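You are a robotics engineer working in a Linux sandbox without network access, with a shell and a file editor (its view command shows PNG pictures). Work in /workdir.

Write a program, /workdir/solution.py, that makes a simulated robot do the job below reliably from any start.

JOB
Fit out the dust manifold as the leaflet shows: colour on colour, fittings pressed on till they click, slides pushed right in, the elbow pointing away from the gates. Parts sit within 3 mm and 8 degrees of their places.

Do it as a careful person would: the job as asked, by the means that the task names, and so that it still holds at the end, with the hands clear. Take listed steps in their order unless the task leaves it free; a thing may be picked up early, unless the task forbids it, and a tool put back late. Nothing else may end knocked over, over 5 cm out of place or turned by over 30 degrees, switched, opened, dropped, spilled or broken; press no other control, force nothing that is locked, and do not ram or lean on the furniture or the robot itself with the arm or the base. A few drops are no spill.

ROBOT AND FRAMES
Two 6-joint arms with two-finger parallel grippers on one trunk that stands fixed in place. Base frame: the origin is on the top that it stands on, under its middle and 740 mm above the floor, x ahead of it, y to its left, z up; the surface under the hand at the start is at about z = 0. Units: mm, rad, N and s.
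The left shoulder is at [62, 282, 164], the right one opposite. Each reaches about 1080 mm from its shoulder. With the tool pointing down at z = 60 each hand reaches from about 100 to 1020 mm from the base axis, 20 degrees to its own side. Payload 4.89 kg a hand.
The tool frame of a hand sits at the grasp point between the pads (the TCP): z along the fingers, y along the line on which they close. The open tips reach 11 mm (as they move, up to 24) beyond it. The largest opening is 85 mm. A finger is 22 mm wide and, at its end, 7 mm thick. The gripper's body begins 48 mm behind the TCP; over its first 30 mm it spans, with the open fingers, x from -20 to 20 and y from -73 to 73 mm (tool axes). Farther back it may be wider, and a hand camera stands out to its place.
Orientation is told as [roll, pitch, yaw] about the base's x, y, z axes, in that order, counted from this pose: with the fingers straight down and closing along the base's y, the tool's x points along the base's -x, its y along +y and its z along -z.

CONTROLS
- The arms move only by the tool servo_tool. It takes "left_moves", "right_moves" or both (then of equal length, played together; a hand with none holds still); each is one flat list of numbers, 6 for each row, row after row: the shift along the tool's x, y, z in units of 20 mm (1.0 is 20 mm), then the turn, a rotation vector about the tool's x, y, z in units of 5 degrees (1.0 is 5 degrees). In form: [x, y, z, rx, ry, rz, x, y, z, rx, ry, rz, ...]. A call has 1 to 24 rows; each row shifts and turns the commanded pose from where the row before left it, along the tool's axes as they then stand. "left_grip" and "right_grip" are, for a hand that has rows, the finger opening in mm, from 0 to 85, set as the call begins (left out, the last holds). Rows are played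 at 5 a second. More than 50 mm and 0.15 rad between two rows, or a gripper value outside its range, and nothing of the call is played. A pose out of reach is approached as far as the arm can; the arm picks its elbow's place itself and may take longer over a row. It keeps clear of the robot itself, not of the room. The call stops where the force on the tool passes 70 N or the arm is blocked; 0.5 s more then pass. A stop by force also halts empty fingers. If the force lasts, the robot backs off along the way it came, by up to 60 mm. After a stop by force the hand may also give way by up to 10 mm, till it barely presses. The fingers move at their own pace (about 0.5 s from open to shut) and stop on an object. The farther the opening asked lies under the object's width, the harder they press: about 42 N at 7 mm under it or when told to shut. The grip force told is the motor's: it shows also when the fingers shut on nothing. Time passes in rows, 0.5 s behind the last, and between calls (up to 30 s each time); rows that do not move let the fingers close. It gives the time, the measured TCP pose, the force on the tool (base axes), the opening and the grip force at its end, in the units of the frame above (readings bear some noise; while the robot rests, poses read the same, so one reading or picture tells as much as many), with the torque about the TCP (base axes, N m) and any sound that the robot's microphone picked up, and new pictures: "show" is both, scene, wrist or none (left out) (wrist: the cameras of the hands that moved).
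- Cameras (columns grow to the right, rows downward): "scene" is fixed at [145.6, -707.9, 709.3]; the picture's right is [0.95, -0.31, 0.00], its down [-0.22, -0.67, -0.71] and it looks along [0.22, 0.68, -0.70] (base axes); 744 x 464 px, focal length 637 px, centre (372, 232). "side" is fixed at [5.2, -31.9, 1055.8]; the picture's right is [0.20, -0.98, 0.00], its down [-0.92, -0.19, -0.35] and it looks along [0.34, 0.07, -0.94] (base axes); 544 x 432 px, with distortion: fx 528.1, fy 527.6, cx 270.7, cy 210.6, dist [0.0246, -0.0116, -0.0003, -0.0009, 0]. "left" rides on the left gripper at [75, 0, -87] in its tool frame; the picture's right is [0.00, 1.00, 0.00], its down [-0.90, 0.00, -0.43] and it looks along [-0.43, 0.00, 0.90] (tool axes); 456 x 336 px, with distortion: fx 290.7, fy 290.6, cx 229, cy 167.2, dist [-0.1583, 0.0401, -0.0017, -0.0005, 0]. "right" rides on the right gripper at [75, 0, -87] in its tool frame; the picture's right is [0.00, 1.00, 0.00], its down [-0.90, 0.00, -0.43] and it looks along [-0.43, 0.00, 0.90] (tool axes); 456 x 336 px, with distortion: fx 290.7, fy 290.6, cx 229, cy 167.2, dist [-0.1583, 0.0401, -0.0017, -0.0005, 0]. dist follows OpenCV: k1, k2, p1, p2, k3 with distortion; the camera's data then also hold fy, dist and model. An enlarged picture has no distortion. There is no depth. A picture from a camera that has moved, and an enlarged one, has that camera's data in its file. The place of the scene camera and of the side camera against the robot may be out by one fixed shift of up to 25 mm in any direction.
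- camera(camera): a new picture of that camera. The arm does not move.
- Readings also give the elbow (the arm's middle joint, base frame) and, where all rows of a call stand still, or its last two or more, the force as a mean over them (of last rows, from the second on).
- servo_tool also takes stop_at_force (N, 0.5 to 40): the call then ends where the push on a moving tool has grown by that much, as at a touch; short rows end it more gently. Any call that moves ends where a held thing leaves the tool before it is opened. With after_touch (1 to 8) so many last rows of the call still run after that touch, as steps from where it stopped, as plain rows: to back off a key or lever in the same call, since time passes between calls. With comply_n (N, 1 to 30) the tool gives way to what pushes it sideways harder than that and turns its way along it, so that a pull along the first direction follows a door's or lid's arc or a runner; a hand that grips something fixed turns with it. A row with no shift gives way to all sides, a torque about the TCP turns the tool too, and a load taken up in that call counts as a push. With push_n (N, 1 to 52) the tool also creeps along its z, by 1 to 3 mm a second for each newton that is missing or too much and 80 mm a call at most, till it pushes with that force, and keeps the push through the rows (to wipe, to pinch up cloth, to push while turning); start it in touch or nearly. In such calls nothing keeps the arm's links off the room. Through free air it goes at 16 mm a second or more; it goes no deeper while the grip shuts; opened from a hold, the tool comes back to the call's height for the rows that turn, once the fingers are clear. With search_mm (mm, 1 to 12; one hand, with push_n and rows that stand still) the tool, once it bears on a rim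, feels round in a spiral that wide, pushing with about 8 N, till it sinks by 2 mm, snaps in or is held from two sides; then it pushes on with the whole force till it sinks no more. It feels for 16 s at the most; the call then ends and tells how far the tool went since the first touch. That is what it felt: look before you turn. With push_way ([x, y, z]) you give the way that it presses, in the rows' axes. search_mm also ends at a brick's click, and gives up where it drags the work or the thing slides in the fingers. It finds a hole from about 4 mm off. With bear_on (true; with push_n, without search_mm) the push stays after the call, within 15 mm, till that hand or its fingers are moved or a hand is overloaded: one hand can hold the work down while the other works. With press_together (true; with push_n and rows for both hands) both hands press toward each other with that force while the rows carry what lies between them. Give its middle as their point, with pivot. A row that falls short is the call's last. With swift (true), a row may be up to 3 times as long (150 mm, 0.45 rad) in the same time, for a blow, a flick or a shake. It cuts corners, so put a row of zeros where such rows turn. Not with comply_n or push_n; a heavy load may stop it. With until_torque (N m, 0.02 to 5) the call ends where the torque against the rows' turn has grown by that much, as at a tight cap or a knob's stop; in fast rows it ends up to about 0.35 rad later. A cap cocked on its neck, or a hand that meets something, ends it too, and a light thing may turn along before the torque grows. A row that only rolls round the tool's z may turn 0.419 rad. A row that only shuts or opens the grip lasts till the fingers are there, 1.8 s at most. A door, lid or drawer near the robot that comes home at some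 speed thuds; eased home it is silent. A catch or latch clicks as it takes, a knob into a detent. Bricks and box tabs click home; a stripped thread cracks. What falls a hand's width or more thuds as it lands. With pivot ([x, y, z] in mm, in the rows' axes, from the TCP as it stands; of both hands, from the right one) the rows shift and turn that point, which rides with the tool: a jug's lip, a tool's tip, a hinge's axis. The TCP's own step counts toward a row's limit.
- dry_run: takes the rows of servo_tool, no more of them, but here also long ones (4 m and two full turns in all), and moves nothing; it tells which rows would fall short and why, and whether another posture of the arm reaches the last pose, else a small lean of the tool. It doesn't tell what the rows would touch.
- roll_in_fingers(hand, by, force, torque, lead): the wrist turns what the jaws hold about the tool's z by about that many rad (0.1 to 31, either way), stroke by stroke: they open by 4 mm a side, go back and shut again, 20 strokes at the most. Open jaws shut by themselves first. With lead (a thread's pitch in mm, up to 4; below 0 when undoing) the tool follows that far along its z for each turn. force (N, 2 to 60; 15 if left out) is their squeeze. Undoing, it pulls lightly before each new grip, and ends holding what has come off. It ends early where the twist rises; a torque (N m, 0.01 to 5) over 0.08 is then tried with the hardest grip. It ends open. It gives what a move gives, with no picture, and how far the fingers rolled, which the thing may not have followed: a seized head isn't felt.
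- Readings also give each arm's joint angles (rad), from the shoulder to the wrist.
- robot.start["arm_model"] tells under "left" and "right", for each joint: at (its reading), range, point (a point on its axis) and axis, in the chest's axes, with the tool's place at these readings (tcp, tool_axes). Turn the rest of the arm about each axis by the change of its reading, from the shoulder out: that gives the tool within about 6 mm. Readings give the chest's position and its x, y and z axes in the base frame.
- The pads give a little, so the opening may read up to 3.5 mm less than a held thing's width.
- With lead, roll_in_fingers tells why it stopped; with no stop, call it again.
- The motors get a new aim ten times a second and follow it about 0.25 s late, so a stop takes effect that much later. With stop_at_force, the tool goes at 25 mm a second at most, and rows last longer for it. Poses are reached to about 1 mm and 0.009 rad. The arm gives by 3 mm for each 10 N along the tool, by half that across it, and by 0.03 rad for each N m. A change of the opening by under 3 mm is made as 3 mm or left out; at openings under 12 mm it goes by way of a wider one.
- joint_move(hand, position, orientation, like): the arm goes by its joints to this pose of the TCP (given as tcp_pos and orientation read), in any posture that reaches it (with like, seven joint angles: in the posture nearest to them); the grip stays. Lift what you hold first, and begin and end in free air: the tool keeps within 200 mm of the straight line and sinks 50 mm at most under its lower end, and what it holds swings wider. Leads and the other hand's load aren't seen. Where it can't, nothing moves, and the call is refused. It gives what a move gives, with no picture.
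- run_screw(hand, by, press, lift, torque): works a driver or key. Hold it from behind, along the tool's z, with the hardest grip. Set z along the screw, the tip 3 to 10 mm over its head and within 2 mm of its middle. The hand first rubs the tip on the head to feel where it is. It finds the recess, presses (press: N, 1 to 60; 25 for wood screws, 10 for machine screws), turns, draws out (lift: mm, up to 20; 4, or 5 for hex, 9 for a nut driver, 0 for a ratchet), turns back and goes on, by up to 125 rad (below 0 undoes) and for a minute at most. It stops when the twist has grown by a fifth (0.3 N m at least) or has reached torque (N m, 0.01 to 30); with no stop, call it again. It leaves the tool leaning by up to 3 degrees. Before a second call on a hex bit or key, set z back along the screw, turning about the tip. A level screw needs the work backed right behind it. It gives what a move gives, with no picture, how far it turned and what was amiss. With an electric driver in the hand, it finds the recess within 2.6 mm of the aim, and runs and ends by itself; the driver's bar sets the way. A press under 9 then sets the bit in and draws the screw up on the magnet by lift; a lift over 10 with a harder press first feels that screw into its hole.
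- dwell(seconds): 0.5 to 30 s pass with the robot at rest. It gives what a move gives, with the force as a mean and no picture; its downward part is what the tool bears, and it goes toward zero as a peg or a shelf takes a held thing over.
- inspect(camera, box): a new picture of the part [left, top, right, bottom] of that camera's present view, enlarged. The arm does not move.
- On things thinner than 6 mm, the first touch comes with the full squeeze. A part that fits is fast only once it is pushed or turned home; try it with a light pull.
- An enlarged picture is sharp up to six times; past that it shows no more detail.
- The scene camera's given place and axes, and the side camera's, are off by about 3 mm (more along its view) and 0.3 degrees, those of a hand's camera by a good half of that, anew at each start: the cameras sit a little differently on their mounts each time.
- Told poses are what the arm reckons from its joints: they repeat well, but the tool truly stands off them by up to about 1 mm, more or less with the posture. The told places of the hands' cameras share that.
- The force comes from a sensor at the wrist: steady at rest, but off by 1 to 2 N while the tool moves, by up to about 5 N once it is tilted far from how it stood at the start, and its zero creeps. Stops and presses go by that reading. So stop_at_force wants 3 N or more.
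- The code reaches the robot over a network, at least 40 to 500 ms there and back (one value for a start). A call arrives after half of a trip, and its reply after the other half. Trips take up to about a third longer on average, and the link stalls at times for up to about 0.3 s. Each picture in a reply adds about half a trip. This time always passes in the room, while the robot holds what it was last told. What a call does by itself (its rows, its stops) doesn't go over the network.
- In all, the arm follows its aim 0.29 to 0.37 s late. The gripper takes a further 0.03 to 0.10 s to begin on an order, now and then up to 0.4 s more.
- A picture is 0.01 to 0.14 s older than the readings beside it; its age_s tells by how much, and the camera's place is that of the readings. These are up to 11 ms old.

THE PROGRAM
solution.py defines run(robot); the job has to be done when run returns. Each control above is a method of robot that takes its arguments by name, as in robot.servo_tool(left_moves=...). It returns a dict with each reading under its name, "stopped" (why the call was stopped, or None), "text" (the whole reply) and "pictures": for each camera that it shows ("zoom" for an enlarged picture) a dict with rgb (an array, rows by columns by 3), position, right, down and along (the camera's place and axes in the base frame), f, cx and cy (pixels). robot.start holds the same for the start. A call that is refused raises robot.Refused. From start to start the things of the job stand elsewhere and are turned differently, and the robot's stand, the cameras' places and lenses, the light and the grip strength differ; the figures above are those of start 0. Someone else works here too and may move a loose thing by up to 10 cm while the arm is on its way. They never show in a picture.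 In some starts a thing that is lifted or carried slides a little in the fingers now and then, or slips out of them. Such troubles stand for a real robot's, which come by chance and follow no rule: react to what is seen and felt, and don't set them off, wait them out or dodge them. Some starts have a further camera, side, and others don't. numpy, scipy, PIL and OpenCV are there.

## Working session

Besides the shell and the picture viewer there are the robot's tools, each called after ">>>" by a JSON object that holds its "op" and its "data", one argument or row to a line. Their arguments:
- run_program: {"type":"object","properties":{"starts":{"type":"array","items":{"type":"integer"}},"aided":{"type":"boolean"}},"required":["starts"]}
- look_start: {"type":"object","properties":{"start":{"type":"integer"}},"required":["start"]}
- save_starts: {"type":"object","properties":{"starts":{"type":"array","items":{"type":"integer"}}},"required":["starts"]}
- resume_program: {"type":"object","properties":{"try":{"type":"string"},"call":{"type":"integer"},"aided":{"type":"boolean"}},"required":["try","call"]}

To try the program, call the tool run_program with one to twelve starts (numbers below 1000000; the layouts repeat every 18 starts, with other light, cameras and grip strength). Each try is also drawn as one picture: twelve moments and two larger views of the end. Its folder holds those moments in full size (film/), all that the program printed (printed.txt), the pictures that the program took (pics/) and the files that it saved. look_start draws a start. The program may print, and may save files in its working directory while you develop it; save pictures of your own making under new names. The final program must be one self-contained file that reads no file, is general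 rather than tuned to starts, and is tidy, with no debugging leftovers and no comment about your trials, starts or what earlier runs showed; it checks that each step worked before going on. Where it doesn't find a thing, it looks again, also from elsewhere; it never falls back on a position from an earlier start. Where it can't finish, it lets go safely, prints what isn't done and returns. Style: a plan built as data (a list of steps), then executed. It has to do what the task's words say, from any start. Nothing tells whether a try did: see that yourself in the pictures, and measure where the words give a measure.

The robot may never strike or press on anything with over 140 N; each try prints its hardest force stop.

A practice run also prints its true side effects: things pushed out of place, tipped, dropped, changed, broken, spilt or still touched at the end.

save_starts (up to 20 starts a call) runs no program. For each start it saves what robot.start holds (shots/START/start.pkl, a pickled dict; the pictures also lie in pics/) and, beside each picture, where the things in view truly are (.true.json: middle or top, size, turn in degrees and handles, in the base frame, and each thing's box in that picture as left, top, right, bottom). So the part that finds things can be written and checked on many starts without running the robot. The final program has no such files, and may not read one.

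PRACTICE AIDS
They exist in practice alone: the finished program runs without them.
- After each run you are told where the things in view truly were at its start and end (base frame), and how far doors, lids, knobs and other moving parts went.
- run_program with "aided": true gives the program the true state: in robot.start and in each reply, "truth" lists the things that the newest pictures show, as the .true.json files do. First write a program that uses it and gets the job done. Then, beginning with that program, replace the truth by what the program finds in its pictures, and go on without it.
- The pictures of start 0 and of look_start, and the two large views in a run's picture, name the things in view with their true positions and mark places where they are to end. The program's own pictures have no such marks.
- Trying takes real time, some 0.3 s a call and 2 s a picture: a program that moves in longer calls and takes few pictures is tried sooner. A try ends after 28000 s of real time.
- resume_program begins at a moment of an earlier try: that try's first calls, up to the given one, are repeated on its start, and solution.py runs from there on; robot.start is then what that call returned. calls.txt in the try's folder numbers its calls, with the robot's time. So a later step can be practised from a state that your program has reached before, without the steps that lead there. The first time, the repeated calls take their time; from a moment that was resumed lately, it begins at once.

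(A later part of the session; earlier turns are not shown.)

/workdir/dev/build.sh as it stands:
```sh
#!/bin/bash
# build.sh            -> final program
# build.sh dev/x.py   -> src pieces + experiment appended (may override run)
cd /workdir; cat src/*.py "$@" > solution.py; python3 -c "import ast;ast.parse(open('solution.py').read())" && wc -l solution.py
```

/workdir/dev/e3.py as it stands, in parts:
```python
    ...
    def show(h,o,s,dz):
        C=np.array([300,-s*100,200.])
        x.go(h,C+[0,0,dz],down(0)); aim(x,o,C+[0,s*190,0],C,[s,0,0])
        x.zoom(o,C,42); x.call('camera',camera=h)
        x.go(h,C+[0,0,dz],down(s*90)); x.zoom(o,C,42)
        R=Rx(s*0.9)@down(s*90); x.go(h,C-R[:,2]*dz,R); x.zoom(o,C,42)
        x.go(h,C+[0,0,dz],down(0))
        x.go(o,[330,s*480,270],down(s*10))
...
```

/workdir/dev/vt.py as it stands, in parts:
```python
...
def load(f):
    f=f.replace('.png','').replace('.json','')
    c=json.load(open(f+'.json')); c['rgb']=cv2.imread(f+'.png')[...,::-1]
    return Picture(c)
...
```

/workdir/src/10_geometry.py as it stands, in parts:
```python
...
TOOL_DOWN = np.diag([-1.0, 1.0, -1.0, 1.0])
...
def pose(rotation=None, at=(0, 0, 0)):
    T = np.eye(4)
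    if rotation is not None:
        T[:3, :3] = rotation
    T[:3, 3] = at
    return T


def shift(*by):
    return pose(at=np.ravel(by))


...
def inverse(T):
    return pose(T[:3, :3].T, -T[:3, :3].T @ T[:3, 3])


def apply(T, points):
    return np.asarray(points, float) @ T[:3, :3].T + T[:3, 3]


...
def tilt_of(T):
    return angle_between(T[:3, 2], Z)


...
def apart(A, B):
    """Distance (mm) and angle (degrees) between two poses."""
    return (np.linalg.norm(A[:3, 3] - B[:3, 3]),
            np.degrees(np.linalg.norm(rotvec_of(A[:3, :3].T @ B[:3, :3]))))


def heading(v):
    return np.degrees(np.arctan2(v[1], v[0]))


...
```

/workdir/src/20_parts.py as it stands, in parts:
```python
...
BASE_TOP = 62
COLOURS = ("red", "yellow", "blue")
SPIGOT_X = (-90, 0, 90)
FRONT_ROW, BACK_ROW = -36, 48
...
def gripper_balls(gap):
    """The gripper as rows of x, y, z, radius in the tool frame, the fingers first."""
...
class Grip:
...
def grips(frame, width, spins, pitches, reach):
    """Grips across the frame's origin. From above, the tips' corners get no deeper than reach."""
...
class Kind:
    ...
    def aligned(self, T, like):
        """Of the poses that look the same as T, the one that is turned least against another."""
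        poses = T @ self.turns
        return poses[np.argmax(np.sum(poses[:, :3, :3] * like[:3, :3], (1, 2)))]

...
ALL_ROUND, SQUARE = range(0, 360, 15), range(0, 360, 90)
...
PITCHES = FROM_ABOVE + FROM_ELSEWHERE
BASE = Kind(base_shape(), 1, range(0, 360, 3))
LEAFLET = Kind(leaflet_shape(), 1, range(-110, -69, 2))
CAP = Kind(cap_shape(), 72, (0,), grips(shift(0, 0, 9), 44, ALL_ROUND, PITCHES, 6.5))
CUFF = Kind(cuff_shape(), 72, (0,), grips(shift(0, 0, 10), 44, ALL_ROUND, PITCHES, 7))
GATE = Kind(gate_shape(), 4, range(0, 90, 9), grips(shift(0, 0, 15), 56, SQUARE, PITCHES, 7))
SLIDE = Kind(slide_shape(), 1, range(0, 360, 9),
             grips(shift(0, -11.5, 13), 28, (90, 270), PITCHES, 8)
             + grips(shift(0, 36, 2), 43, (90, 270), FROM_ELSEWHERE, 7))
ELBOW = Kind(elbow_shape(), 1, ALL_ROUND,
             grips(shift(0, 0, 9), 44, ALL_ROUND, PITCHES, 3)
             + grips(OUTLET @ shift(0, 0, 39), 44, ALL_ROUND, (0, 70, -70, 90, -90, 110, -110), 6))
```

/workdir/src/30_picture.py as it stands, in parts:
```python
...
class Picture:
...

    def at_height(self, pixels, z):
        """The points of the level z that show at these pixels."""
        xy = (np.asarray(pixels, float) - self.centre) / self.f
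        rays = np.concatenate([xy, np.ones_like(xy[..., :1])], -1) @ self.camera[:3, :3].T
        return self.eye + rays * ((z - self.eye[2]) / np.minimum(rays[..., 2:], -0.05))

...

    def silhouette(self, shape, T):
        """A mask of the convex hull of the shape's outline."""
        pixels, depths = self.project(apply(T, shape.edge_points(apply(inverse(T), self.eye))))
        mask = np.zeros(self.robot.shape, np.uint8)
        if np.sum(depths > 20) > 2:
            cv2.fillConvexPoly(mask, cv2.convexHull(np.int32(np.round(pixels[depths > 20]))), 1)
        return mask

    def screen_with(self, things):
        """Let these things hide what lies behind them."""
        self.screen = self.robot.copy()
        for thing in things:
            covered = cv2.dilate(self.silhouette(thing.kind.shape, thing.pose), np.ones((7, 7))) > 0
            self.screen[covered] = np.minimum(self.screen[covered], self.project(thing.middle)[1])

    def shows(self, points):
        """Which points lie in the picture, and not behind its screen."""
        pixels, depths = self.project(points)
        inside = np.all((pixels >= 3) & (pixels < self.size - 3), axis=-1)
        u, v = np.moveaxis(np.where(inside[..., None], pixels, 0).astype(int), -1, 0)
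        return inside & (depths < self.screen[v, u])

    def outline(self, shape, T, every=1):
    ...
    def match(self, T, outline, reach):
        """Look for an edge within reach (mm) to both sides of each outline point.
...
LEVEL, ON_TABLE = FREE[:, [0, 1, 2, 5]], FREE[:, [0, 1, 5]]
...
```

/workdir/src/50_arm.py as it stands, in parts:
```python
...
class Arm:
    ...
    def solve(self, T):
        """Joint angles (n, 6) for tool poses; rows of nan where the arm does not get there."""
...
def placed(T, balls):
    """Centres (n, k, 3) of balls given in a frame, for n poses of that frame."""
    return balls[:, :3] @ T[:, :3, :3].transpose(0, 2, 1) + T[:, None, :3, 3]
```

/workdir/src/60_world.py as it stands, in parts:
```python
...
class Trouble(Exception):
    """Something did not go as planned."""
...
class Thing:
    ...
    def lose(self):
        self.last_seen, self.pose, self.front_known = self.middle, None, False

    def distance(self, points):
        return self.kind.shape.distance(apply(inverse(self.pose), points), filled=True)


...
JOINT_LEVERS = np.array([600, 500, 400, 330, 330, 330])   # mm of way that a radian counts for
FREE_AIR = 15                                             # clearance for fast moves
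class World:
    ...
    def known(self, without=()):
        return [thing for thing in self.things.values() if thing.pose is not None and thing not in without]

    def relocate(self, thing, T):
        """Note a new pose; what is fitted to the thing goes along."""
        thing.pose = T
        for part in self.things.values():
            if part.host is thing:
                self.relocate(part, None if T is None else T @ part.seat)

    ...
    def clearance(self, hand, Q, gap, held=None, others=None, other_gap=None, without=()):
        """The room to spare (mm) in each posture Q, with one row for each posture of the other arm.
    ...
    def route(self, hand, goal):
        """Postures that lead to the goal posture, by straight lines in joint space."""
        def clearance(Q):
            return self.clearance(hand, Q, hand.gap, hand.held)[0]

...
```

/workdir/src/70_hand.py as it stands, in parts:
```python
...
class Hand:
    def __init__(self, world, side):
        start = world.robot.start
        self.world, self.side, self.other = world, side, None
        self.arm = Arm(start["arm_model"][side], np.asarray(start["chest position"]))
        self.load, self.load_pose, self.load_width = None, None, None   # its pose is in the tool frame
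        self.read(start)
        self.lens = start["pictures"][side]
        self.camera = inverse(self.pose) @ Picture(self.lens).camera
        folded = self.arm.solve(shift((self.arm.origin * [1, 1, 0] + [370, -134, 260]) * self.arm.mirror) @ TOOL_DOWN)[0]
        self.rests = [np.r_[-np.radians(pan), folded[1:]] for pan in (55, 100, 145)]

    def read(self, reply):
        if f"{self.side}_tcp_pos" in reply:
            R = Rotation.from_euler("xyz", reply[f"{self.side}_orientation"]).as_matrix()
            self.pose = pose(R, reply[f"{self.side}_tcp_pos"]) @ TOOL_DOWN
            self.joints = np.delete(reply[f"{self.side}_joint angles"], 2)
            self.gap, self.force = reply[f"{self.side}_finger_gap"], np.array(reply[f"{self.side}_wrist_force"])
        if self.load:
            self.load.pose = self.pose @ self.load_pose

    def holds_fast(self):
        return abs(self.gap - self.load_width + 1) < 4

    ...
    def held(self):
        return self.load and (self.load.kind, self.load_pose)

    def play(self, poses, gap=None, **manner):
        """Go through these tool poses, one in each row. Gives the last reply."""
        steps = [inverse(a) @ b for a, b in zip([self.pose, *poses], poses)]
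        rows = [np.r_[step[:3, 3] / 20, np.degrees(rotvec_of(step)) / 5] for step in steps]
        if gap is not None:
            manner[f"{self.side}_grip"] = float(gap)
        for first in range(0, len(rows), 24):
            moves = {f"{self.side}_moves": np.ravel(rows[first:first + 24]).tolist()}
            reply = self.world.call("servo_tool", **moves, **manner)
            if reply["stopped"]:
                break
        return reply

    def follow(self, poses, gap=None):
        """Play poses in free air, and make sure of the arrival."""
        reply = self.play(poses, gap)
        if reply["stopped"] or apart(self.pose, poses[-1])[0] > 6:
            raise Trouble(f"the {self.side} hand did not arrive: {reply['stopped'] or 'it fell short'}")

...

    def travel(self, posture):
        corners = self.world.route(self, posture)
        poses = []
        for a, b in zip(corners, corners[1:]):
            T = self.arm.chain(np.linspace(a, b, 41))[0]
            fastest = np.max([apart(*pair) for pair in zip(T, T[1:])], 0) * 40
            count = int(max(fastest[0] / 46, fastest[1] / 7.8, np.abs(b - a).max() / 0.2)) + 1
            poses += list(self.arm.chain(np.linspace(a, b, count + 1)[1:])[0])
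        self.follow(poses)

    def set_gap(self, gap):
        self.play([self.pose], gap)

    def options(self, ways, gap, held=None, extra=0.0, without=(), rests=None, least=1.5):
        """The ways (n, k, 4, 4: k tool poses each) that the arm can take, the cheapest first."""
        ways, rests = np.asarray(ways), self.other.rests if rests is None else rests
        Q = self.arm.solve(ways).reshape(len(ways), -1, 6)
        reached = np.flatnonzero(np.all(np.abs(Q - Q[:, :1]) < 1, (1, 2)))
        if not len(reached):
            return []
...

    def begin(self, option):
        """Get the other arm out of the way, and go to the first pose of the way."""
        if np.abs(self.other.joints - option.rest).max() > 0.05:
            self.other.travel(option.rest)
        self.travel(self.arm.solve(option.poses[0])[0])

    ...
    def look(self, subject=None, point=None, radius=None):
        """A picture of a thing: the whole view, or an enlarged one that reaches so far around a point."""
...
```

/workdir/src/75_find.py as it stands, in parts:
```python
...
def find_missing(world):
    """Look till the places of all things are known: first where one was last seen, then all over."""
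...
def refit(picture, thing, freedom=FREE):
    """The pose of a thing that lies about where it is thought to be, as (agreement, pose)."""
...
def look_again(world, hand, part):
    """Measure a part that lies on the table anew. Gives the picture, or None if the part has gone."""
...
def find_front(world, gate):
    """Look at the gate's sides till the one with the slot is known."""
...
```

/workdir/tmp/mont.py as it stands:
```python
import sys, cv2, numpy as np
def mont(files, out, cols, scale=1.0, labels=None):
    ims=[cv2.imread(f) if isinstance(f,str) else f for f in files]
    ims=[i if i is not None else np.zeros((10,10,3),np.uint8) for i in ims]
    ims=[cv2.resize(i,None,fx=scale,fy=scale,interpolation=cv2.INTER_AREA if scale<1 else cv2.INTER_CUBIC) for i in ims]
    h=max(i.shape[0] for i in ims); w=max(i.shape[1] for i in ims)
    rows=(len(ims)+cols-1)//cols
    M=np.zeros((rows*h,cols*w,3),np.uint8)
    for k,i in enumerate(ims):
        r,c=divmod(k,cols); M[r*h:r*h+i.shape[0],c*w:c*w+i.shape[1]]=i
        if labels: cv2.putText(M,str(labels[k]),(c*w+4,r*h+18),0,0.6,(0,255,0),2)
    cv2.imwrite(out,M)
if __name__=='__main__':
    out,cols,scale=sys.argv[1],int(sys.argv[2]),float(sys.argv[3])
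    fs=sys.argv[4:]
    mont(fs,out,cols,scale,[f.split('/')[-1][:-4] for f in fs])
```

```bash
cd /workdir && python3 - <<'E'
import re
p='src/30_picture.py'; s=open(p).read()
a=s.index('    def silhouette'); b=s.index('    def shows(self, points):')
s=s[:a]+'''    def screen_with(self, things):
        """Let these things hide what lies behind them, by marching along the lines of sight."""
        rays = self.rays(np.moveaxis(np.mgrid[1.5:self.size[1]:4, 1.5:self.size[0]:4][::-1], 0, -1))
        lengths, nearest = np.linalg.norm(rays, axis=-1), np.full(rays.shape[:2], np.inf, np.float32)
        for thing in things:
            near = np.linalg.norm(np.cross(rays, thing.middle - self.eye), axis=-1) < (thing.kind.radius + 3) * lengths
            depths, gaps = np.zeros(near.sum()), 0
            for _ in range(14):
                depths += gaps / lengths[near]
                gaps = np.minimum(thing.distance(self.eye + depths[:, None] * rays[near]) - 1, 500)
            nearest[near] = np.minimum(nearest[near], np.where(gaps < 1.5, depths + 5, np.inf))
        self.screen = np.minimum(self.robot, cv2.resize(nearest, tuple(self.size), interpolation=cv2.INTER_NEAREST))

'''+s[b:]
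s=s.replace('''    def at_height(self, pixels, z):
        """The points of the level z that show at these pixels."""
        xy = (np.asarray(pixels, float) - self.centre) / self.f
        rays = np.concatenate([xy, np.ones_like(xy[..., :1])], -1) @ self.camera[:3, :3].T
''','''    def rays(self, pixels):
        """The lines of sight through pixels, for a depth of 1."""
        xy = (np.asarray(pixels, float) - self.centre) / self.f
        return np.concatenate([xy, np.ones_like(xy[..., :1])], -1) @ self.camera[:3, :3].T

    def at_height(self, pixels, z):
        """The points of the level z that show at these pixels."""
        rays = self.rays(pixels)
''')
open(p,'w').write(s)
p='src/20_parts.py'; s=open(p).read()
s=s.replace("grips(shift(0, 0, 9), 44, ALL_ROUND, PITCHES, 6.5))","grips(shift(0, 0, 9), 44, ALL_ROUND, PITCHES, 4.5))")
s=s.replace("grips(shift(0, 0, 10), 44, ALL_ROUND, PITCHES, 7))","grips(shift(0, 0, 10), 44, ALL_ROUND, PITCHES, 5))")
open(p,'w').write(s)
E
cat > src/80_fetch.py <<'E'


# ======================================================================================
# Picking a part up, and passing it from hand to hand
# ======================================================================================

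def approach(T):
    """Tool poses from where the hand waits and looks to a grip in pose T."""
    return [T @ shift(0, 0, -back) for back in (65, 40, 20, 0)]


def awkwardness(kind, grip):
    """The cost of a grip that leans, or that turns a slide's blade away from the camera."""
    return 25 * grip.pitch + 900 * (kind is SLIDE and grip.pose[1, 0] < 0)


def choose_grasp(world, step, parts):
    """How to pick up one of the parts, as (option, part, grip); best so that no hand-over is needed."""
    choices = []
    for part, hand, width in itertools.product(parts, world.hands, {grip.width for grip in step.kind.grips}):
        some = [grip for grip in step.kind.grips if grip.width == width]
        ways = [approach(part.pose @ grip.pose) + [shift(0, 0, 70) @ part.pose @ grip.pose] for grip in some]
        leaning = np.array([25 * tilt_of(way[0] @ TOOL_DOWN) for way in ways])
        choices += [(option, part, some[option.index]) for option in hand.options(ways, some[0].opening, extra=leaning)]
    for option, part, grip in sorted(choices, key=lambda choice: choice[0].cost + awkwardness(step.kind, choice[2])):
        if fitting_options(world, option.hand, step, grip, least=3):
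            return option, part, grip
    for option, part, grip in sorted(choices, key=lambda choice: choice[0].cost):
        if plan_meeting(world, option.hand, step, grip):
            return option, part, grip
    raise Trouble(f"no grip on the {parts[0].name} leads to its place")


def fetch(world, step):
    """Pick up a part for the step. Gives the hand that holds it."""
    find_missing(world)
    parts = [thing for thing in world.known() if step.takes(thing) and not thing.host]
    if step.kind is GATE:
        find_front(world, parts[0])
    option, part, grip = choose_grasp(world, step, parts)
    for _ in range(3):
        hand = option.hand
        hand.begin(option, grip.opening)
        if not look_again(world, hand, part) or (step.kind is GATE and not part.front_known):
            raise Trouble(f"the {part.name} is not where it was")
        option, part, grip = choose_grasp(world, step, [part])
        if option.hand is hand and np.max(apart(hand.pose, option.poses[0])) < 20:
            break
    option.hand.begin(option, grip.opening)
    take_hold(option.hand, part, part.pose, grip)
    option.hand.follow(option.hand.line(shift(0, 0, 70) @ option.hand.pose, 20))
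    return option.hand


def take_hold(hand, part, T, grip):
    """Move in gently on a part in pose T, and grip it."""
    *_, near, _, goal = approach(T @ grip.pose)
    hand.follow(hand.line(near, 20))
    if hand.play(hand.line(goal, 10), stop_at_force=7)["stopped"]:
        if apart(hand.pose, goal)[0] > 8:
            raise Trouble(f"the fingers met something beside the {part.name}")
        hand.play([hand.pose @ shift(0, 0, -1.5)])
    hand.set_gap(0)
    if abs(hand.gap - grip.width + 0.5) > 3.5:
        hand.set_gap(grip.opening)
        raise Trouble(f"the fingers did not close on the {part.name}")
    T = shift(-hand.pose[:3, 1] * (hand.pose[:3, 1] @ (goal[:3, 3] - hand.pose[:3, 3]))) @ T
    hand.load, hand.grip = part, Grip(inverse(T) @ hand.pose, grip.width, grip.pitch)


def measure_load(hand):
    """Find how the load sits in the fingers now."""
    part = hand.load
    score, T = refit(hand.look(part, part.middle, part.kind.radius + 8), part)
    if score < SURE:
        raise Trouble(f"cannot make out the {part.name} in the fingers")
    hand.grip.pose, part.pose = inverse(T) @ hand.pose, T


MEETING_POSES = np.array([pose(R, point) for point in ((270, 0, 230), (340, 0, 260))
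                          for R in Rotation.random(1500, 0).as_matrix()])


def plan_meeting(world, giver, step, held):
    """Where the other hand can take the part over so that it can fit it: (part's pose, grip) or None."""
    taker, choices = giver.other, []
    theirs = np.vstack([gripper_balls(held.width), gripper_balls(held.opening)])
    for grip in step.kind.grips:
        ours = gripper_balls(grip.opening)
        centres = placed(np.array(approach(grip.pose)), ours)
        room = (cdist(centres.reshape(-1, 3), apply(held.pose, theirs[:, :3])) - theirs[:, 3]).min(1)
        room = np.min(room.reshape(len(centres), -1) - ours[:, 3])
        room = min(room, np.min(step.kind.shape.distance(centres, filled=True) - ours[:, 3]))
        if room > 3 and grip.pitch < 35:
            choices.append((awkwardness(step.kind, grip) - 150 * min(room, 7), grip))
    for _, grip in sorted(choices, key=lambda choice: choice[0])[:12]:
        if not fitting_options(world, taker, step, grip, least=3):
            continue
        hands = (giver, held), (taker, grip)
        Q = [hand.arm.solve(MEETING_POSES[:, None] @ approach(own.pose)).reshape(-1, 4, 6) for hand, own in hands]
        costs = sum(np.linalg.norm((q - hand.rests[0]) * JOINT_LEVERS, axis=2).max(1) for q, (hand, _) in zip(Q, hands))
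        for k in np.argsort(costs)[:min(40, np.isfinite(costs).sum())]:
            rooms = [world.clearance(hand, Q[n][k], own.opening, others=[Q[1 - n][k, -1]], other_gap=hands[1 - n][1].width,
                                     without=(giver.load,))[0] for n, (hand, own) in enumerate(hands)]
            if all(room[0] > FREE_AIR and room.min() > 1 for room in rooms):
                return MEETING_POSES[k], grip
    return None


def hand_over(world, giver, step):
    """Pass the load to the other hand, in a grip with which that can fit it."""
    taker, part = giver.other, giver.load
    meeting = plan_meeting(world, giver, step, giver.grip)
    options = meeting and giver.options([[meeting[0] @ giver.grip.pose]], giver.gap, giver.held)
    if not options:
        raise Trouble(f"no way to pass the {part.name} on")
    grip = meeting[1]
    giver.begin(options[0])
    measure_load(giver)
    taker.travel(taker.arm.solve(approach(part.pose @ grip.pose)[0])[0], grip.opening)
    score, T = refit(taker.look(part, part.middle, part.kind.radius + 16), part)
    if score < SURE:
        raise Trouble(f"cannot make out the {part.name} in the other hand")
    take_hold(taker, part, T, grip)
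    giver.let_go()
    return taker
E
cat > src/85_fit.py <<'E'


# ======================================================================================
# Fitting a part
# ======================================================================================

@dataclass
class Step:
    """Fit a part of this kind and colour to a host. It goes in along way, over the last depth mm."""
    name: str
    kind: Kind
    colour: str
    host: str
    seat: np.ndarray   # the part's pose in the host's frame
    way: np.ndarray    # in the part's frame
    depth: float

    def takes(self, thing):
        return thing.kind is self.kind and thing.colour == self.colour


LIFT = 88   # over its seat, a part is clear of all that is fitted already
SIGHT_LINES = {False: [(-33, 0, 192)], True: [(-40, 80, 192), (-40, -80, 192)]}   # past a short or a long load


def fitting_way(step, goal, grip):
    """Tool poses: over the place, just before it, at it, and drawn back from it."""
    final, before = goal @ grip.pose, -(step.depth + 5) * goal[:3, :3] @ step.way
    return [shift(*before[:2], LIFT) @ final, shift(before) @ final, final] + approach(final)[:2]


def fitting_options(world, hand, step, grip, least):
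    """The ways in which the hand can fit a part that it holds so. Each begins with a view of the place."""
    seat, ways = world.things[step.host].pose @ step.seat, []
    if tilt_of(grip.pose @ TOOL_DOWN) > 42:
        return []
    for goal in seat @ step.kind.turns[::3] if step.kind.round else [seat]:
        way = fitting_way(step, goal, grip)
        eye = (way[0] @ hand.camera)[:3, 3]
        for line in np.array(SIGHT_LINES[step.kind in (SLIDE, ELBOW)]) @ way[0][:3, :3].T:
            ways.append([shift(seat[:3, 3] - eye - line * (seat[2, 3] - eye[2]) / line[2]) @ way[0]] + way)
    return hand.options(ways, grip.opening, least=least)


def measure_host(world, hand, host):
    """Find the base anew, and on it the gate that is to take a part."""
    base = world.things["base"]
    score, T = refit(hand.look(base), base, LEVEL)
    if score < SURE:
        base.lose()
        world.relocate(base, None)
        raise Trouble("the base is not where it was")
    world.relocate(base, T)
    if host is not base:
        score, T = refit(hand.look(host, host.middle, 50), host, ON_TABLE)
        if score < SURE:
            raise Trouble(f"cannot make out the {host.name}")
        host.seat = inverse(base.pose) @ T
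        world.relocate(host, T)


def push(hand, way, force, **manner):
    """Push along a direction with a force. Gives whether something was heard to click."""
    reply = hand.play([hand.pose] * 4, push_n=force, push_way=(way @ hand.pose[:3, :3]).tolist(), **manner)
    return "snap" in reply["text"]


def mount(world, hand, step, option):
    """Carry the load to its place and push it in."""
    part, host = hand.load, world.things[step.host]
    hand.begin(option)
    measure_host(world, hand, host)
    measure_load(hand)
    goal = step.kind.aligned(host.pose @ step.seat, part.pose)
    above, before, final, *_ = way = fitting_way(step, goal, hand.grip)
    if not hand.options([way], hand.grip.opening, rests=[hand.other.joints], least=-2):
        raise Trouble(f"the {part.name} has moved in the fingers")
    hand.follow(hand.line(above, 30))
    hand.follow(hand.line(before, 20))
    hand.follow([before])
    along = goal[:3, :3] @ step.way

    def still_to_go():
        return along @ (final[:3, 3] - hand.pose[:3, 3])

    clicked = push(hand, along, 8)
    if still_to_go() > 5:
        clicked = push(hand, along, 10, search_mm=4)
    if still_to_go() > 5:
        hand.play(hand.line(before, 10))
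        raise Trouble(f"the {part.name} does not go in")
    for force in (14, 20, 26, 34):
        clicked = clicked or push(hand, along, force)
    hand.play([hand.pose] * 3)
    hand.let_go()
    part.host, part.seat = host, inverse(host.pose) @ goal
    world.relocate(part, goal)
    picture = hand.look(part, part.middle, 60)
    score, T = refit(picture, part)
    print(part.name, "clicked", clicked, "score", score, (inverse(goal) @ T)[:3, 3], apart(goal, T))
E
cat > src/90_job.py <<'E'


# ======================================================================================
# The job
# ======================================================================================

def all_things():
    things = [Thing("base", BASE, "any"), Thing("leaflet", LEAFLET, "any")]
    things += [Thing(f"{colour} gate", GATE, colour) for colour in COLOURS]
    things += [Thing(f"{colour} cuff", CUFF, colour) for colour in COLOURS]
    things += [Thing(f"slide {k}", SLIDE, "grey") for k in (1, 2, 3)]
    things += [Thing(f"cap {k}", CAP, "grey") for k in (1, 2)]
    return things + [Thing("elbow", ELBOW, "grey")]


def make_plan(colours):
    """The leaflet's steps, for the colours of the front spigots from left to right."""
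    left, middle, right = (shift(x, BACK_ROW, BASE_TOP) for x in SPIGOT_X)
    plan = [Step("left cap", CAP, "grey", "base", left, -Z, 12),
            Step("right cap", CAP, "grey", "base", right, -Z, 12),
            Step("elbow", ELBOW, "grey", "base", middle, -Z, 12)]
    plan += [Step(f"{colour} gate", GATE, colour, "base", shift(x, FRONT_ROW, BASE_TOP), -Z, 12)
             for colour, x in zip(colours, SPIGOT_X)]
    plan += [Step(f"slide in the {colour} gate", SLIDE, "grey", f"{colour} gate", shift(0, -29.5, 16.5), Y, 50)
             for colour in colours]
    plan += [Step(f"{colour} cuff", CUFF, colour, f"{colour} gate", shift(0, 0, 27), -Z, 12) for colour in colours]
    return plan


def draw_back(world):
    """Bring both hands under the shelf's height, then back from the wall."""
    for hand in world.hands:
        x, _, z = hand.pose[:3, 3]
        low = shift(0, 0, min(0, 288 - z)) @ hand.pose
        for goal in (low, shift(min(0, 400 - x), 0, 0) @ low):
            if apart(hand.pose, goal)[0] > 2:
                hand.follow(hand.line(goal))


def carry_out(world, step):
    hand = fetch(world, step)
    measure_load(hand)
    options = fitting_options(world, hand, step, hand.grip, least=0)
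    if not options:
        hand = hand_over(world, hand, step)
        measure_load(hand)
        options = fitting_options(world, hand, step, hand.grip, least=0)
    mount(world, hand, step, options[0])


def run(robot):
    world = World(robot, all_things())
    draw_back(world)
    find_missing(world)
    for step in make_plan(world.spigot_colours):
        carry_out(world, step)
    for hand in world.hands:
        hand.travel(hand.rests[0])
E
rm src/80_job.py
python3 - <<'E'
p='/workdir/src/70_hand.py'; s=open(p).read()
s=s.replace("self.load, self.load_pose, self.load_width = None, None, None   # its pose is in the tool frame","self.load, self.grip = None, None")
s=s.replace("self.load.pose = self.pose @ self.load_pose","self.load.pose = self.pose @ inverse(self.grip.pose)")
s=s.replace("return abs(self.gap - self.load_width + 1) < 4","return abs(self.gap - self.grip.width + 1) < 4")
s=s.replace("(self.load.kind, self.load_pose)","(self.load.kind, inverse(self.grip.pose))")
s=s.replace('''    def travel(self, posture):
        corners = self.world.route(self, posture)
''','''    def travel(self, posture, gap=None):
        if gap is not None and abs(gap - self.gap) > 2:
            self.set_gap(gap)
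        corners = self.world.route(self, posture)
''')
s=s.replace('''        self.play([self.pose], gap)
''','''        self.play([self.pose], gap)

    def let_go(self):
        """Open the fingers and draw them back."""
        opening, self.load = self.grip.opening, None
        self.set_gap(opening)
        self.follow(self.line(approach(self.pose)[0], 20))
''')
s=s.replace("def begin(self, option):","def begin(self, option, gap=None):").replace("self.travel(self.arm.solve(option.poses[0])[0])","self.travel(self.arm.solve(option.poses[0])[0], gap)")
open(p,'w').write(s)
E
export OMP_NUM_THREADS=1 OPENBLAS_NUM_THREADS=1; dev/build.sh; time python3 -c "import solution"
```

```text
1557 solution.py
real	0m1.077s
user	0m0.812s
sys	0m0.107s
```

```bash
cd /workdir && sed -i 's/np.ravel(rows\[first:first + 24\]).tolist()/np.round(rows[first:first + 24], 5).ravel().tolist()/' src/70_hand.py && cat > dev/log.py <<'E'


# ---------------- dev logging wrapper ----------------
import sys, traceback, time, re, pickle
_run = run
class Spy:
    def __init__(s, robot):
        s.robot, s.start, s.Refused, s.n, s.pics, s.truth = robot, robot.start, robot.Refused, 0, 0, {}
    def __getattr__(s, name):
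        def call(**k):
            s.n += 1
            try: r = getattr(s.robot, name)(**k)
            except s.Refused as e:
                print(f"   #{s.n} {name} REFUSED {e}"); raise
            if 'truth' in r: s.last_truth = r['truth']
            if name in ('camera', 'inspect'):
                s.pics += 1; print(f"   #{s.n} pic{s.pics} {name} {k}"); return r
            h = 'left' if 'left_moves' in k or k.get('hand') == 'left' else 'right'
            a = {x: (len(v) // 6 if 'moves' in x else np.round(v, 2).tolist()) for x, v in k.items()}
            notes = [l[:230] for l in r['text'].split('\n') if not re.match(r'(t|left_\w+|right_\w+|left_joint angles|right_joint angles|chest \w+):', l) and 'joints allow' not in l and l.strip()]
            print(f"   #{s.n} t{r['t']} {a} -> {r[h+'_tcp_pos']} {r[h+'_orientation']} F{r[h+'_wrist_force']} gap {r[h+'_finger_gap']} {notes or ''}".replace("'", ""))
            return r
        return call
def desc(T): return f"{T[:3,3].round(1)} yaw {heading(T[:3,0]):.1f} tilt {tilt_of(T):.1f}"
def traced(f, show):
    def g(*a, **k):
        t = time.process_time(); r = f(*a, **k); m = show(r, *a, **k)
        if m: print(f" > {f.__name__}: {m} ({time.process_time()-t:.1f}s)")
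        return r
    return g
refit = traced(refit, lambda r, p, t, *a, **k: f"{t.name} {r[0]:.2f} {desc(r[1])} moved {(r[1]-t.pose)[:3,3].round(1)} {apart(r[1],t.pose)[1]:.1f}deg")
recognise = traced(recognise, lambda r, p, t, *a: f"{t.name} {r[0]:.2f} {desc(r[1]) if r[1] is not None else ''}")
choose_grasp = traced(choose_grasp, lambda r, *a: f"{r[1].name} {r[0].hand.side} pitch {r[2].pitch:.0f} w {r[2].width} cost {r[0].cost:.0f} {desc(r[2].pose)}")
plan_meeting = traced(plan_meeting, lambda r, *a: f"{desc(r[0])} pitch {r[1].pitch:.0f}" if r else 'none')
_co = carry_out
def carry_out(world, step, *a):
    print("== STEP", step.name); sys.stdout.flush()
    pickle.dump({n: (t.pose, t.host and t.host.name, t.seat, t.front_known) for n, t in world.things.items()} | {'colours': world.spigot_colours}, open(f'state_{world.robot.n}.pkl', 'wb'))
    return _co(world, step, *a)
def run(robot):
    out = sys.stdout; sys.stdout = open('log.txt', 'w', buffering=1)
    try: _run(Spy(robot))
    except Exception: traceback.print_exc(file=sys.stdout)
    sys.stdout.flush()
    lines = [l for l in open('log.txt') if not l.startswith((' ', '=='))]
    print(''.join(lines[-3:])[:500], file=out)
E
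dev/build.sh dev/log.py
```

```text
1603 solution.py
```

>>> {"op": "run_program", "data": {
  "starts": [1,10]
}}

```text
start 1: the program ran to its end; ended at 198 s after 95 calls; force stops 0; side effects: none; picture: runs/011_start1/film.png
truly, at the start (base frame, mm): manifold base middle [261.0, -15.0, 37.0], turned -86.0 degrees; gate slide middle [186.0, -238.0, 29.0], turned -97.0 degrees; gate slide middle [274.0, -249.0, 29.0], turned -97.0 degrees; gate slide middle [361.0, -260.0, 29.0], turned -97.0 degrees; red blast gate middle [285.0, 225.0, 29.0], turned -94.0 degrees; red hose cuff middle [371.0, 342.0, 34.0], turned 79.0 degrees; yellow blast gate middle [394.0, 215.0, 29.0], turned 102.0 degrees; yellow hose cuff middle [107.0, 285.0, 25.0], turned 20.0 degrees; blue blast gate middle [163.0, 212.0, 29.0], turned 41.0 degrees; blue hose cuff middle [279.0, 359.0, 34.0], turned -13.0 degrees; outlet elbow middle [358.0, -406.0, 27.0], turned -62.0 degrees; blanking cap middle [200.0, -306.0, 18.0], turned -108.0 degrees; blanking cap middle [263.0, -339.0, 18.0], turned -97.0 degrees; leaflet middle [542.0, -13.0, 133.0], turned -90.0 degrees; slide board middle [269.0, -294.0, 9.0], turned -97.0 degrees; gate board middle [288.0, 270.0, 5.0], turned -94.0 degrees
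truly, at the end (base frame, mm): manifold base middle [261.0, -15.0, 37.0], turned -86.0 degrees; gate slide middle [186.0, -238.0, 29.0], turned -97.0 degrees; gate slide middle [274.0, -249.0, 29.0], turned -97.0 degrees; gate slide middle [361.0, -260.0, 29.0], turned -97.0 degrees; red blast gate middle [285.0, 225.0, 29.0], turned -94.0 degrees; red hose cuff middle [371.0, 342.0, 34.0], turned 79.0 degrees; yellow blast gate middle [394.0, 215.0, 29.0], turned 102.0 degrees; yellow hose cuff middle [107.0, 285.0, 25.0], turned 20.0 degrees; blue blast gate middle [163.0, 212.0, 29.0], turned 41.0 degrees; blue hose cuff middle [279.0, 359.0, 34.0], turned -13.0 degrees; outlet elbow middle [358.0, -406.0, 27.0], turned -62.0 degrees; blanking cap middle [200.0, -306.0, 18.0], turned -108.0 degrees; blanking cap middle [263.0, -339.0, 18.0], turned -97.0 degrees; slide board middle [269.0, -294.0, 9.0], turned -97.0 degrees
Traceback (most recent call last):
<run_path>.Trouble: could not find the leaflet

start 10: the program ran to its end; ended at 188 s after 96 calls; force stops 0; side effects: none; picture: runs/011_start10/film.png
truly, at the start (base frame, mm): manifold base middle [268.0, 53.0, 37.0], turned 175.0 degrees; gate slide middle [187.0, -265.0, 29.0], turned -90.0 degrees; gate slide middle [275.0, -265.0, 29.0], turned -90.0 degrees; gate slide middle [363.0, -265.0, 29.0], turned -90.0 degrees; red blast gate middle [275.0, 225.0, 29.0], turned -90.0 degrees; red hose cuff middle [412.0, 316.0, 31.0], turned 99.0 degrees; yellow blast gate middle [377.0, 242.0, 29.0], turned 17.0 degrees; yellow hose cuff middle [183.0, 329.0, 34.0], turned -156.0 degrees; blue blast gate middle [154.0, 225.0, 29.0], turned -165.0 degrees; blue hose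 cuff middle [272.0, 341.0, 34.0], turned -4.0 degrees; outlet elbow middle [416.0, -381.0, 23.0], turned -15.0 degrees; blanking cap middle [187.0, -355.0, 18.0], turned -90.0 degrees; blanking cap middle [266.0, -336.0, 18.0], turned 134.0 degrees; leaflet middle [555.0, -47.0, 133.0], turned -89.0 degrees; slide board middle [275.0, -310.0, 9.0], turned -90.0 degrees; gate board middle [275.0, 270.0, 5.0], turned -90.0 degrees
truly, at the end (base frame, mm): manifold base middle [268.0, 53.0, 37.0], turned 175.0 degrees; gate slide middle [187.0, -265.0, 29.0], turned -90.0 degrees; gate slide middle [275.0, -265.0, 29.0], turned -90.0 degrees; gate slide middle [363.0, -265.0, 29.0], turned -90.0 degrees; red blast gate middle [275.0, 225.0, 29.0], turned -90.0 degrees; red hose cuff middle [412.0, 316.0, 31.0], turned 99.0 degrees; yellow blast gate middle [377.0, 242.0, 29.0], turned 17.0 degrees; yellow hose cuff middle [183.0, 329.0, 34.0], turned -156.0 degrees; blue blast gate middle [154.0, 225.0, 29.0], turned -165.0 degrees; blue hose cuff middle [272.0, 341.0, 34.0], turned -4.0 degrees; outlet elbow middle [416.0, -381.0, 23.0], turned -15.0 degrees; blanking cap middle [187.0, -355.0, 18.0], turned -90.0 degrees; blanking cap middle [266.0, -336.0, 18.0], turned 134.0 degrees; slide board middle [275.0, -310.0, 9.0], turned -90.0 degrees
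Traceback (most recent call last):
<run_path>.Trouble: could not find the leaflet
```

```bash
cd /workdir && cut -c1-200 runs/011_start1/log.txt | head -90; ls runs/011_start1/pics | head -30
```

```text
   #1 t1.4 {left_moves: 3} -> [399.9, 249.1, 288.1] [-0.004, -0.003, -0.004] F[0.5, 0.2, -0.4] gap 85.3 
   #2 t2.5 {right_moves: 1} -> [400.2, -180.1, 246.0] [0.0, -0.002, 0.0] F[-0.6, -1.0, -0.4] gap 85.3 
   #3 t6.1 {left_moves: 11} -> [381.8, 645.7, 260.5] [-0.004, 0.0, 0.96] F[0.7, -0.3, 0.1] gap 85.3 
   #4 t8.0 {right_moves: 4} -> [324.9, -94.2, 280.7] [0.346, 0.262, 0.0] F[-0.8, 0.4, -0.2] gap 85.3 
   #5 pic1 camera {'camera': 'right'}
   #6 pic2 inspect {'camera': 'right', 'box': [310, 65, 422, 147]}
 > recognise: red gate 0.80 [284.8 223.1  11.6] yaw 86.5 tilt 0.1 (0.5s)
 > recognise: red cuff 0.23 [285.2 232.3  -7.9] yaw -0.7 tilt 0.3 (0.3s)
   #7 pic3 inspect {'camera': 'right', 'box': [308, 136, 415, 215]}
 > recognise: yellow gate 0.80 [393.5 213.6  11.3] yaw 12.5 tilt 0.1 (0.5s)
 > recognise: yellow cuff 0.28 [3.935e+02 2.129e+02 1.000e-01] yaw -0.8 tilt 1.3 (0.3s)
   #8 pic4 inspect {'camera': 'right', 'box': [297, 0, 416, 88]}
 > recognise: blue gate 0.82 [162.7 210.   11.4] yaw 41.1 tilt 0.1 (0.4s)
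 > recognise: blue cuff 0.28 [165.7 198.1   9.4] yaw -0.1 tilt 1.7 (0.3s)
   #9 pic5 inspect {'camera': 'right', 'box': [79, 240, 209, 336]}
 > recognise: slide 3 0.76 [ 525.  -141.3   38. ] yaw 90.7 tilt 30.8 (0.2s)
 > recognise: cap 2 0.31 [ 508.6 -141.6    3.2] yaw -1.4 tilt 8.5 (0.1s)
 > recognise: elbow 0.51 [ 531.1 -142.5   11.3] yaw 88.3 tilt 29.7 (1.5s)
   #10 pic6 inspect {'camera': 'right', 'box': [149, 243, 269, 331]}
 > recognise: slide 3 0.46 [518.  -61.8   5.2] yaw -13.3 tilt 13.8 (0.2s)
 > recognise: cap 2 0.41 [515.1 -34.7  11.4] yaw 1.8 tilt 18.9 (0.1s)
 > recognise: elbow 0.46 [545.9 -33.1  23. ] yaw 108.1 tilt 59.3 (0.4s)
   #11 pic7 inspect {'camera': 'right', 'box': [111, 225, 238, 318]}
 > recognise: slide 3 0.54 [495.1 -94.6  25.4] yaw 92.0 tilt 26.0 (0.2s)
 > recognise: cap 2 0.39 [496.6 -94.2   9.4] yaw -4.1 tilt 23.6 (0.1s)
 > recognise: elbow 0.43 [486.5 -98.4  25.4] yaw 88.9 tilt 25.3 (0.4s)
   #12 pic8 inspect {'camera': 'right', 'box': [166, 243, 284, 330]}
 > recognise: slide 3 0.48 [518.2 -60.6   5.2] yaw -14.2 tilt 12.5 (0.2s)
 > recognise: cap 2 0.41 [517.7 -33.9   7.9] yaw 2.4 tilt 16.9 (0.1s)
 > recognise: elbow 0.44 [484.1 -35.2  37.1] yaw -94.6 tilt 63.9 (0.3s)
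   #13 pic9 inspect {'camera': 'right', 'box': [161, 213, 282, 302]}
 > recognise: slide 3 0.43 [476.6 -55.5   5.6] yaw 7.9 tilt 34.7 (0.2s)
 > recognise: cap 2 0.26 [466.6 -32.   13.2] yaw -8.0 tilt 12.9 (0.1s)
 > recognise: elbow 0.38 [456.9   9.4  39.3] yaw 32.5 tilt 113.9 (0.4s)
   #14 pic10 inspect {'camera': 'right', 'box': [293, 22, 408, 107]}
 > recognise: slide 3 0.26 [224.  188.9  10. ] yaw 108.9 tilt 30.8 (0.2s)
 > recognise: cap 2 0.14 [206.4 191.8  14.5] yaw 2.7 tilt 29.4 (0.2s)
 > recognise: elbow 0.31 [229.7 230.7  20.2] yaw 178.1 tilt 39.5 (0.5s)
   #15 pic11 inspect {'camera': 'right', 'box': [220, 219, 331, 301]}
 > recognise: slide 3 0.37 [501.3  52.2  14.3] yaw -28.3 tilt 22.0 (0.3s)
 > recognise: cap 2 0.37 [504.7  57.8   6.9] yaw -0.3 tilt 3.3 (0.2s)
 > recognise: elbow 0.56 [530.8  76.   13.1] yaw 90.2 tilt 39.6 (0.6s)
   #16 pic12 inspect {'camera': 'right', 'box': [196, 208, 311, 293]}
 > recognise: slide 3 0.39 [493.1  12.6  28.3] yaw 97.6 tilt 29.4 (0.2s)
 > recognise: cap 2 0.29 [474.1  15.   12.1] yaw -7.3 tilt 16.1 (0.1s)
 > recognise: elbow 0.46 [460.3 -16.   45.1] yaw 0.0 tilt 81.1 (0.5s)
   #17 pic13 inspect {'camera': 'right', 'box': [0, 142, 156, 257]}
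 > recognise: slide 3 0.77 [ 342.1 -258.3   22.3] yaw -96.6 tilt 2.1 (0.2s)
 > recognise: cap 2 0.29 [ 347.  -264.    14.3] yaw -5.6 tilt 22.1 (0.1s)
 > recognise: elbow 0.54 [ 379.3 -251.9   66.5] yaw 73.5 tilt 111.2 (0.4s)
   #18 t33.0 {right_moves: 9} -> [344.6, -355.5, 294.7] [0.003, 0.266, -1.046] F[-0.1, 0.6, 0.1] gap 85.3 
   #19 pic14 camera {'camera': 'right'}
   #20 pic15 inspect {'camera': 'right', 'box': [81, 14, 215, 113]}
 > recognise: slide 3 0.30 [ 195.8 -306.5    7. ] yaw 82.3 tilt 24.3 (0.2s)
 > recognise: cap 2 0.75 [ 199.5 -306.8   12.6] yaw -5.7 tilt 2.4 (0.1s)
 > recognise: elbow 0.25 [ 198.3 -306.4   10.9] yaw 83.7 tilt 5.6 (0.5s)
   #21 pic16 inspect {'camera': 'right', 'box': [115, 62, 245, 158]}
 > recognise: slide 3 0.35 [ 261.3 -331.    11.7] yaw 172.2 tilt 12.2 (0.2s)
 > recognise: cap 2 0.80 [ 259.6 -338.7    6.1] yaw 9.5 tilt 6.2 (0.1s)
 > recognise: elbow 0.30 [ 271.6 -334.1   86.5] yaw 168.9 tilt 138.8 (0.5s)
   #22 t40.3 {right_moves: 7} -> [381.5, -646.4, 260.7] [0.0, 0.003, -0.962] F[0.2, 0.5, 0.6] gap 85.3 
   #23 t43.1 {left_moves: 9} -> [352.9, 298.7, 295.8] [0.002, 0.255, 0.703] F[1.0, 0.4, -0.6] gap 85.3 
   #24 pic17 camera {'camera': 'left'}
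   #25 pic18 inspect {'camera': 'left', 'box': [179, 136, 309, 232]}
 > recognise: red gate 0.31 [377.3 347.5  18.5] yaw 3.9 tilt 13.2 (0.4s)
 > recognise: red cuff 0.60 [370.8 339.6  11.1] yaw 0.1 tilt 0.4 (0.3s)
   #26 pic19 inspect {'camera': 'left', 'box': [235, 88, 368, 186]}
 > recognise: blue gate 0.33 [273.2 367.3  16.4] yaw 83.6 tilt 14.3 (0.4s)
 > recognise: blue cuff 0.68 [278.5 357.   10.5] yaw -0.2 tilt 0.2 (0.3s)
   #27 t49.7 {left_moves: 8} -> [149.9, 251.3, 295.9] [-0.004, 0.262, -0.002] F[1.0, 0.2, -0.4] gap 85.3 
   #28 pic20 camera {'camera': 'left'}
   #29 t54.3 {left_moves: 13} -> [381.0, 646.2, 258.1] [-0.002, 0.009, 0.96] F[0.6, -0.1, -0.5] gap 85.3 
   #30 t56.4 {right_moves: 6} -> [463.7, -425.2, 294.7] [-0.004, 0.249, -1.046] F[-0.6, -0.3, 0.3] gap 85.3 
   #31 pic21 camera {'camera': 'right'}
   #32 t60.9 {right_moves: 11} -> [198.0, -290.6, 298.5] [0.009, 0.266, -0.344] F[-0.5, 0.6, -0.3] gap 85.3 
   #33 pic22 camera {'camera': 'right'}
   #34 t65.2 {right_moves: 11} -> [380.9, -647.5, 260.6] [0.003, 0.002, -0.96] F[-0.3, 0.5, 0.4] gap 85.3 
   #35 t67.3 {left_moves: 6} -> [409.6, 418.1, 279.0] [-0.342, 0.26, 0.698] F[0.7, 0.3, -0.7] gap 85.3 
   #36 pic23 camera {'camera': 'left'}
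   #37 t71.3 {left_moves: 10} -> [87.5, 220.3, 279.6] [0.342, 0.265, 1.747] F[1.0, 0.0, -1.2] gap 85.3 
   #38 pic24 camera {'camera': 'left'}
   #39 t75.0 {left_moves: 9} -> [322.2, 482.5, 291.5] [0.009, 0.005, 2.093] F[0.1, -0.1, 0.1] gap 85.3 
   #40 pic25 camera {'camera': 'left'}
   #41 t78.9 {left_moves: 9} -> [381.8, 646.5, 260.9] [0.005, -0.004, 0.961] F[0.2, -0.3, 0.0] gap 85.3 
   #42 t80.4 {right_moves: 3} -> [314.7, -585.3, 296.4] [-0.001, 0.26, -1.053] F[-0.4, 0.5, 0.8] gap 85.3 
   #43 pic26 camera {'camera': 'right'}
   #44 t85.0 {right_moves: 12} -> [87.3, -221.4, 282.2] [-0.351, 0.265, -1.744] F[-0.8, 0.1, -0.3] gap 85.3 
   #45 pic27 camera {'camera': 'right'}
   #46 t89.4 {right_moves: 12} -> [278.6, 18.1, 245.9] [-0.009, -0.002, -0.698] F[0.2, 0.3, 0.2] gap 85.3 
   #47 pic28 camera {'camera': 'right'}
000_left.json
000_left.png
000_right.json
000_right.png
000_scene.json
000_scene.png
000_side.json
000_side.png
006_right.json
006_right.png
007_zoom.json
007_zoom.png
009_zoom.json
009_zoom.png
010_zoom.json
010_zoom.png
011_zoom.json
011_zoom.png
013_zoom.json
013_zoom.png
014_zoom.json
014_zoom.png
015_zoom.json
015_zoom.png
017_zoom.json
017_zoom.png
018_zoom.json
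018_zoom.png
019_zoom.json
019_zoom.png
```

```bash
cd /workdir && ls runs/011_start1/pics/*right.png runs/011_start1/pics/*left.png | sort | head -30; python3 tmp/mont.py tmp/a.png 3 1 runs/011_start1/pics/006_right.png runs/011_start10/pics/006_right.png $(ls runs/011_start1/pics/*right.png runs/011_start1/pics/*left.png | sort | sed -n '4,6p;15,18p')
```

```text
runs/011_start1/pics/000_left.png
runs/011_start1/pics/000_right.png
runs/011_start1/pics/006_right.png
runs/011_start1/pics/025_right.png
runs/011_start1/pics/031_left.png
runs/011_start1/pics/036_left.png
runs/011_start1/pics/040_right.png
runs/011_start1/pics/043_right.png
runs/011_start1/pics/047_left.png
runs/011_start1/pics/049_left.png
runs/011_start1/pics/052_left.png
runs/011_start1/pics/056_right.png
runs/011_start1/pics/058_right.png
runs/011_start1/pics/061_right.png
runs/011_start1/pics/063_right.png
runs/011_start1/pics/066_right.png
runs/011_start1/pics/069_right.png
runs/011_start1/pics/072_right.png
runs/011_start1/pics/076_left.png
runs/011_start1/pics/079_left.png
runs/011_start1/pics/083_left.png
runs/011_start1/pics/086_right.png
runs/011_start1/pics/089_right.png
runs/011_start1/pics/091_right.png
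runs/011_start1/pics/094_right.png
runs/011_start1/pics/097_left.png
runs/011_start1/pics/100_left.png
runs/011_start1/pics/103_right.png
runs/011_start1/pics/106_right.png
runs/011_start1/pics/109_left.png
```

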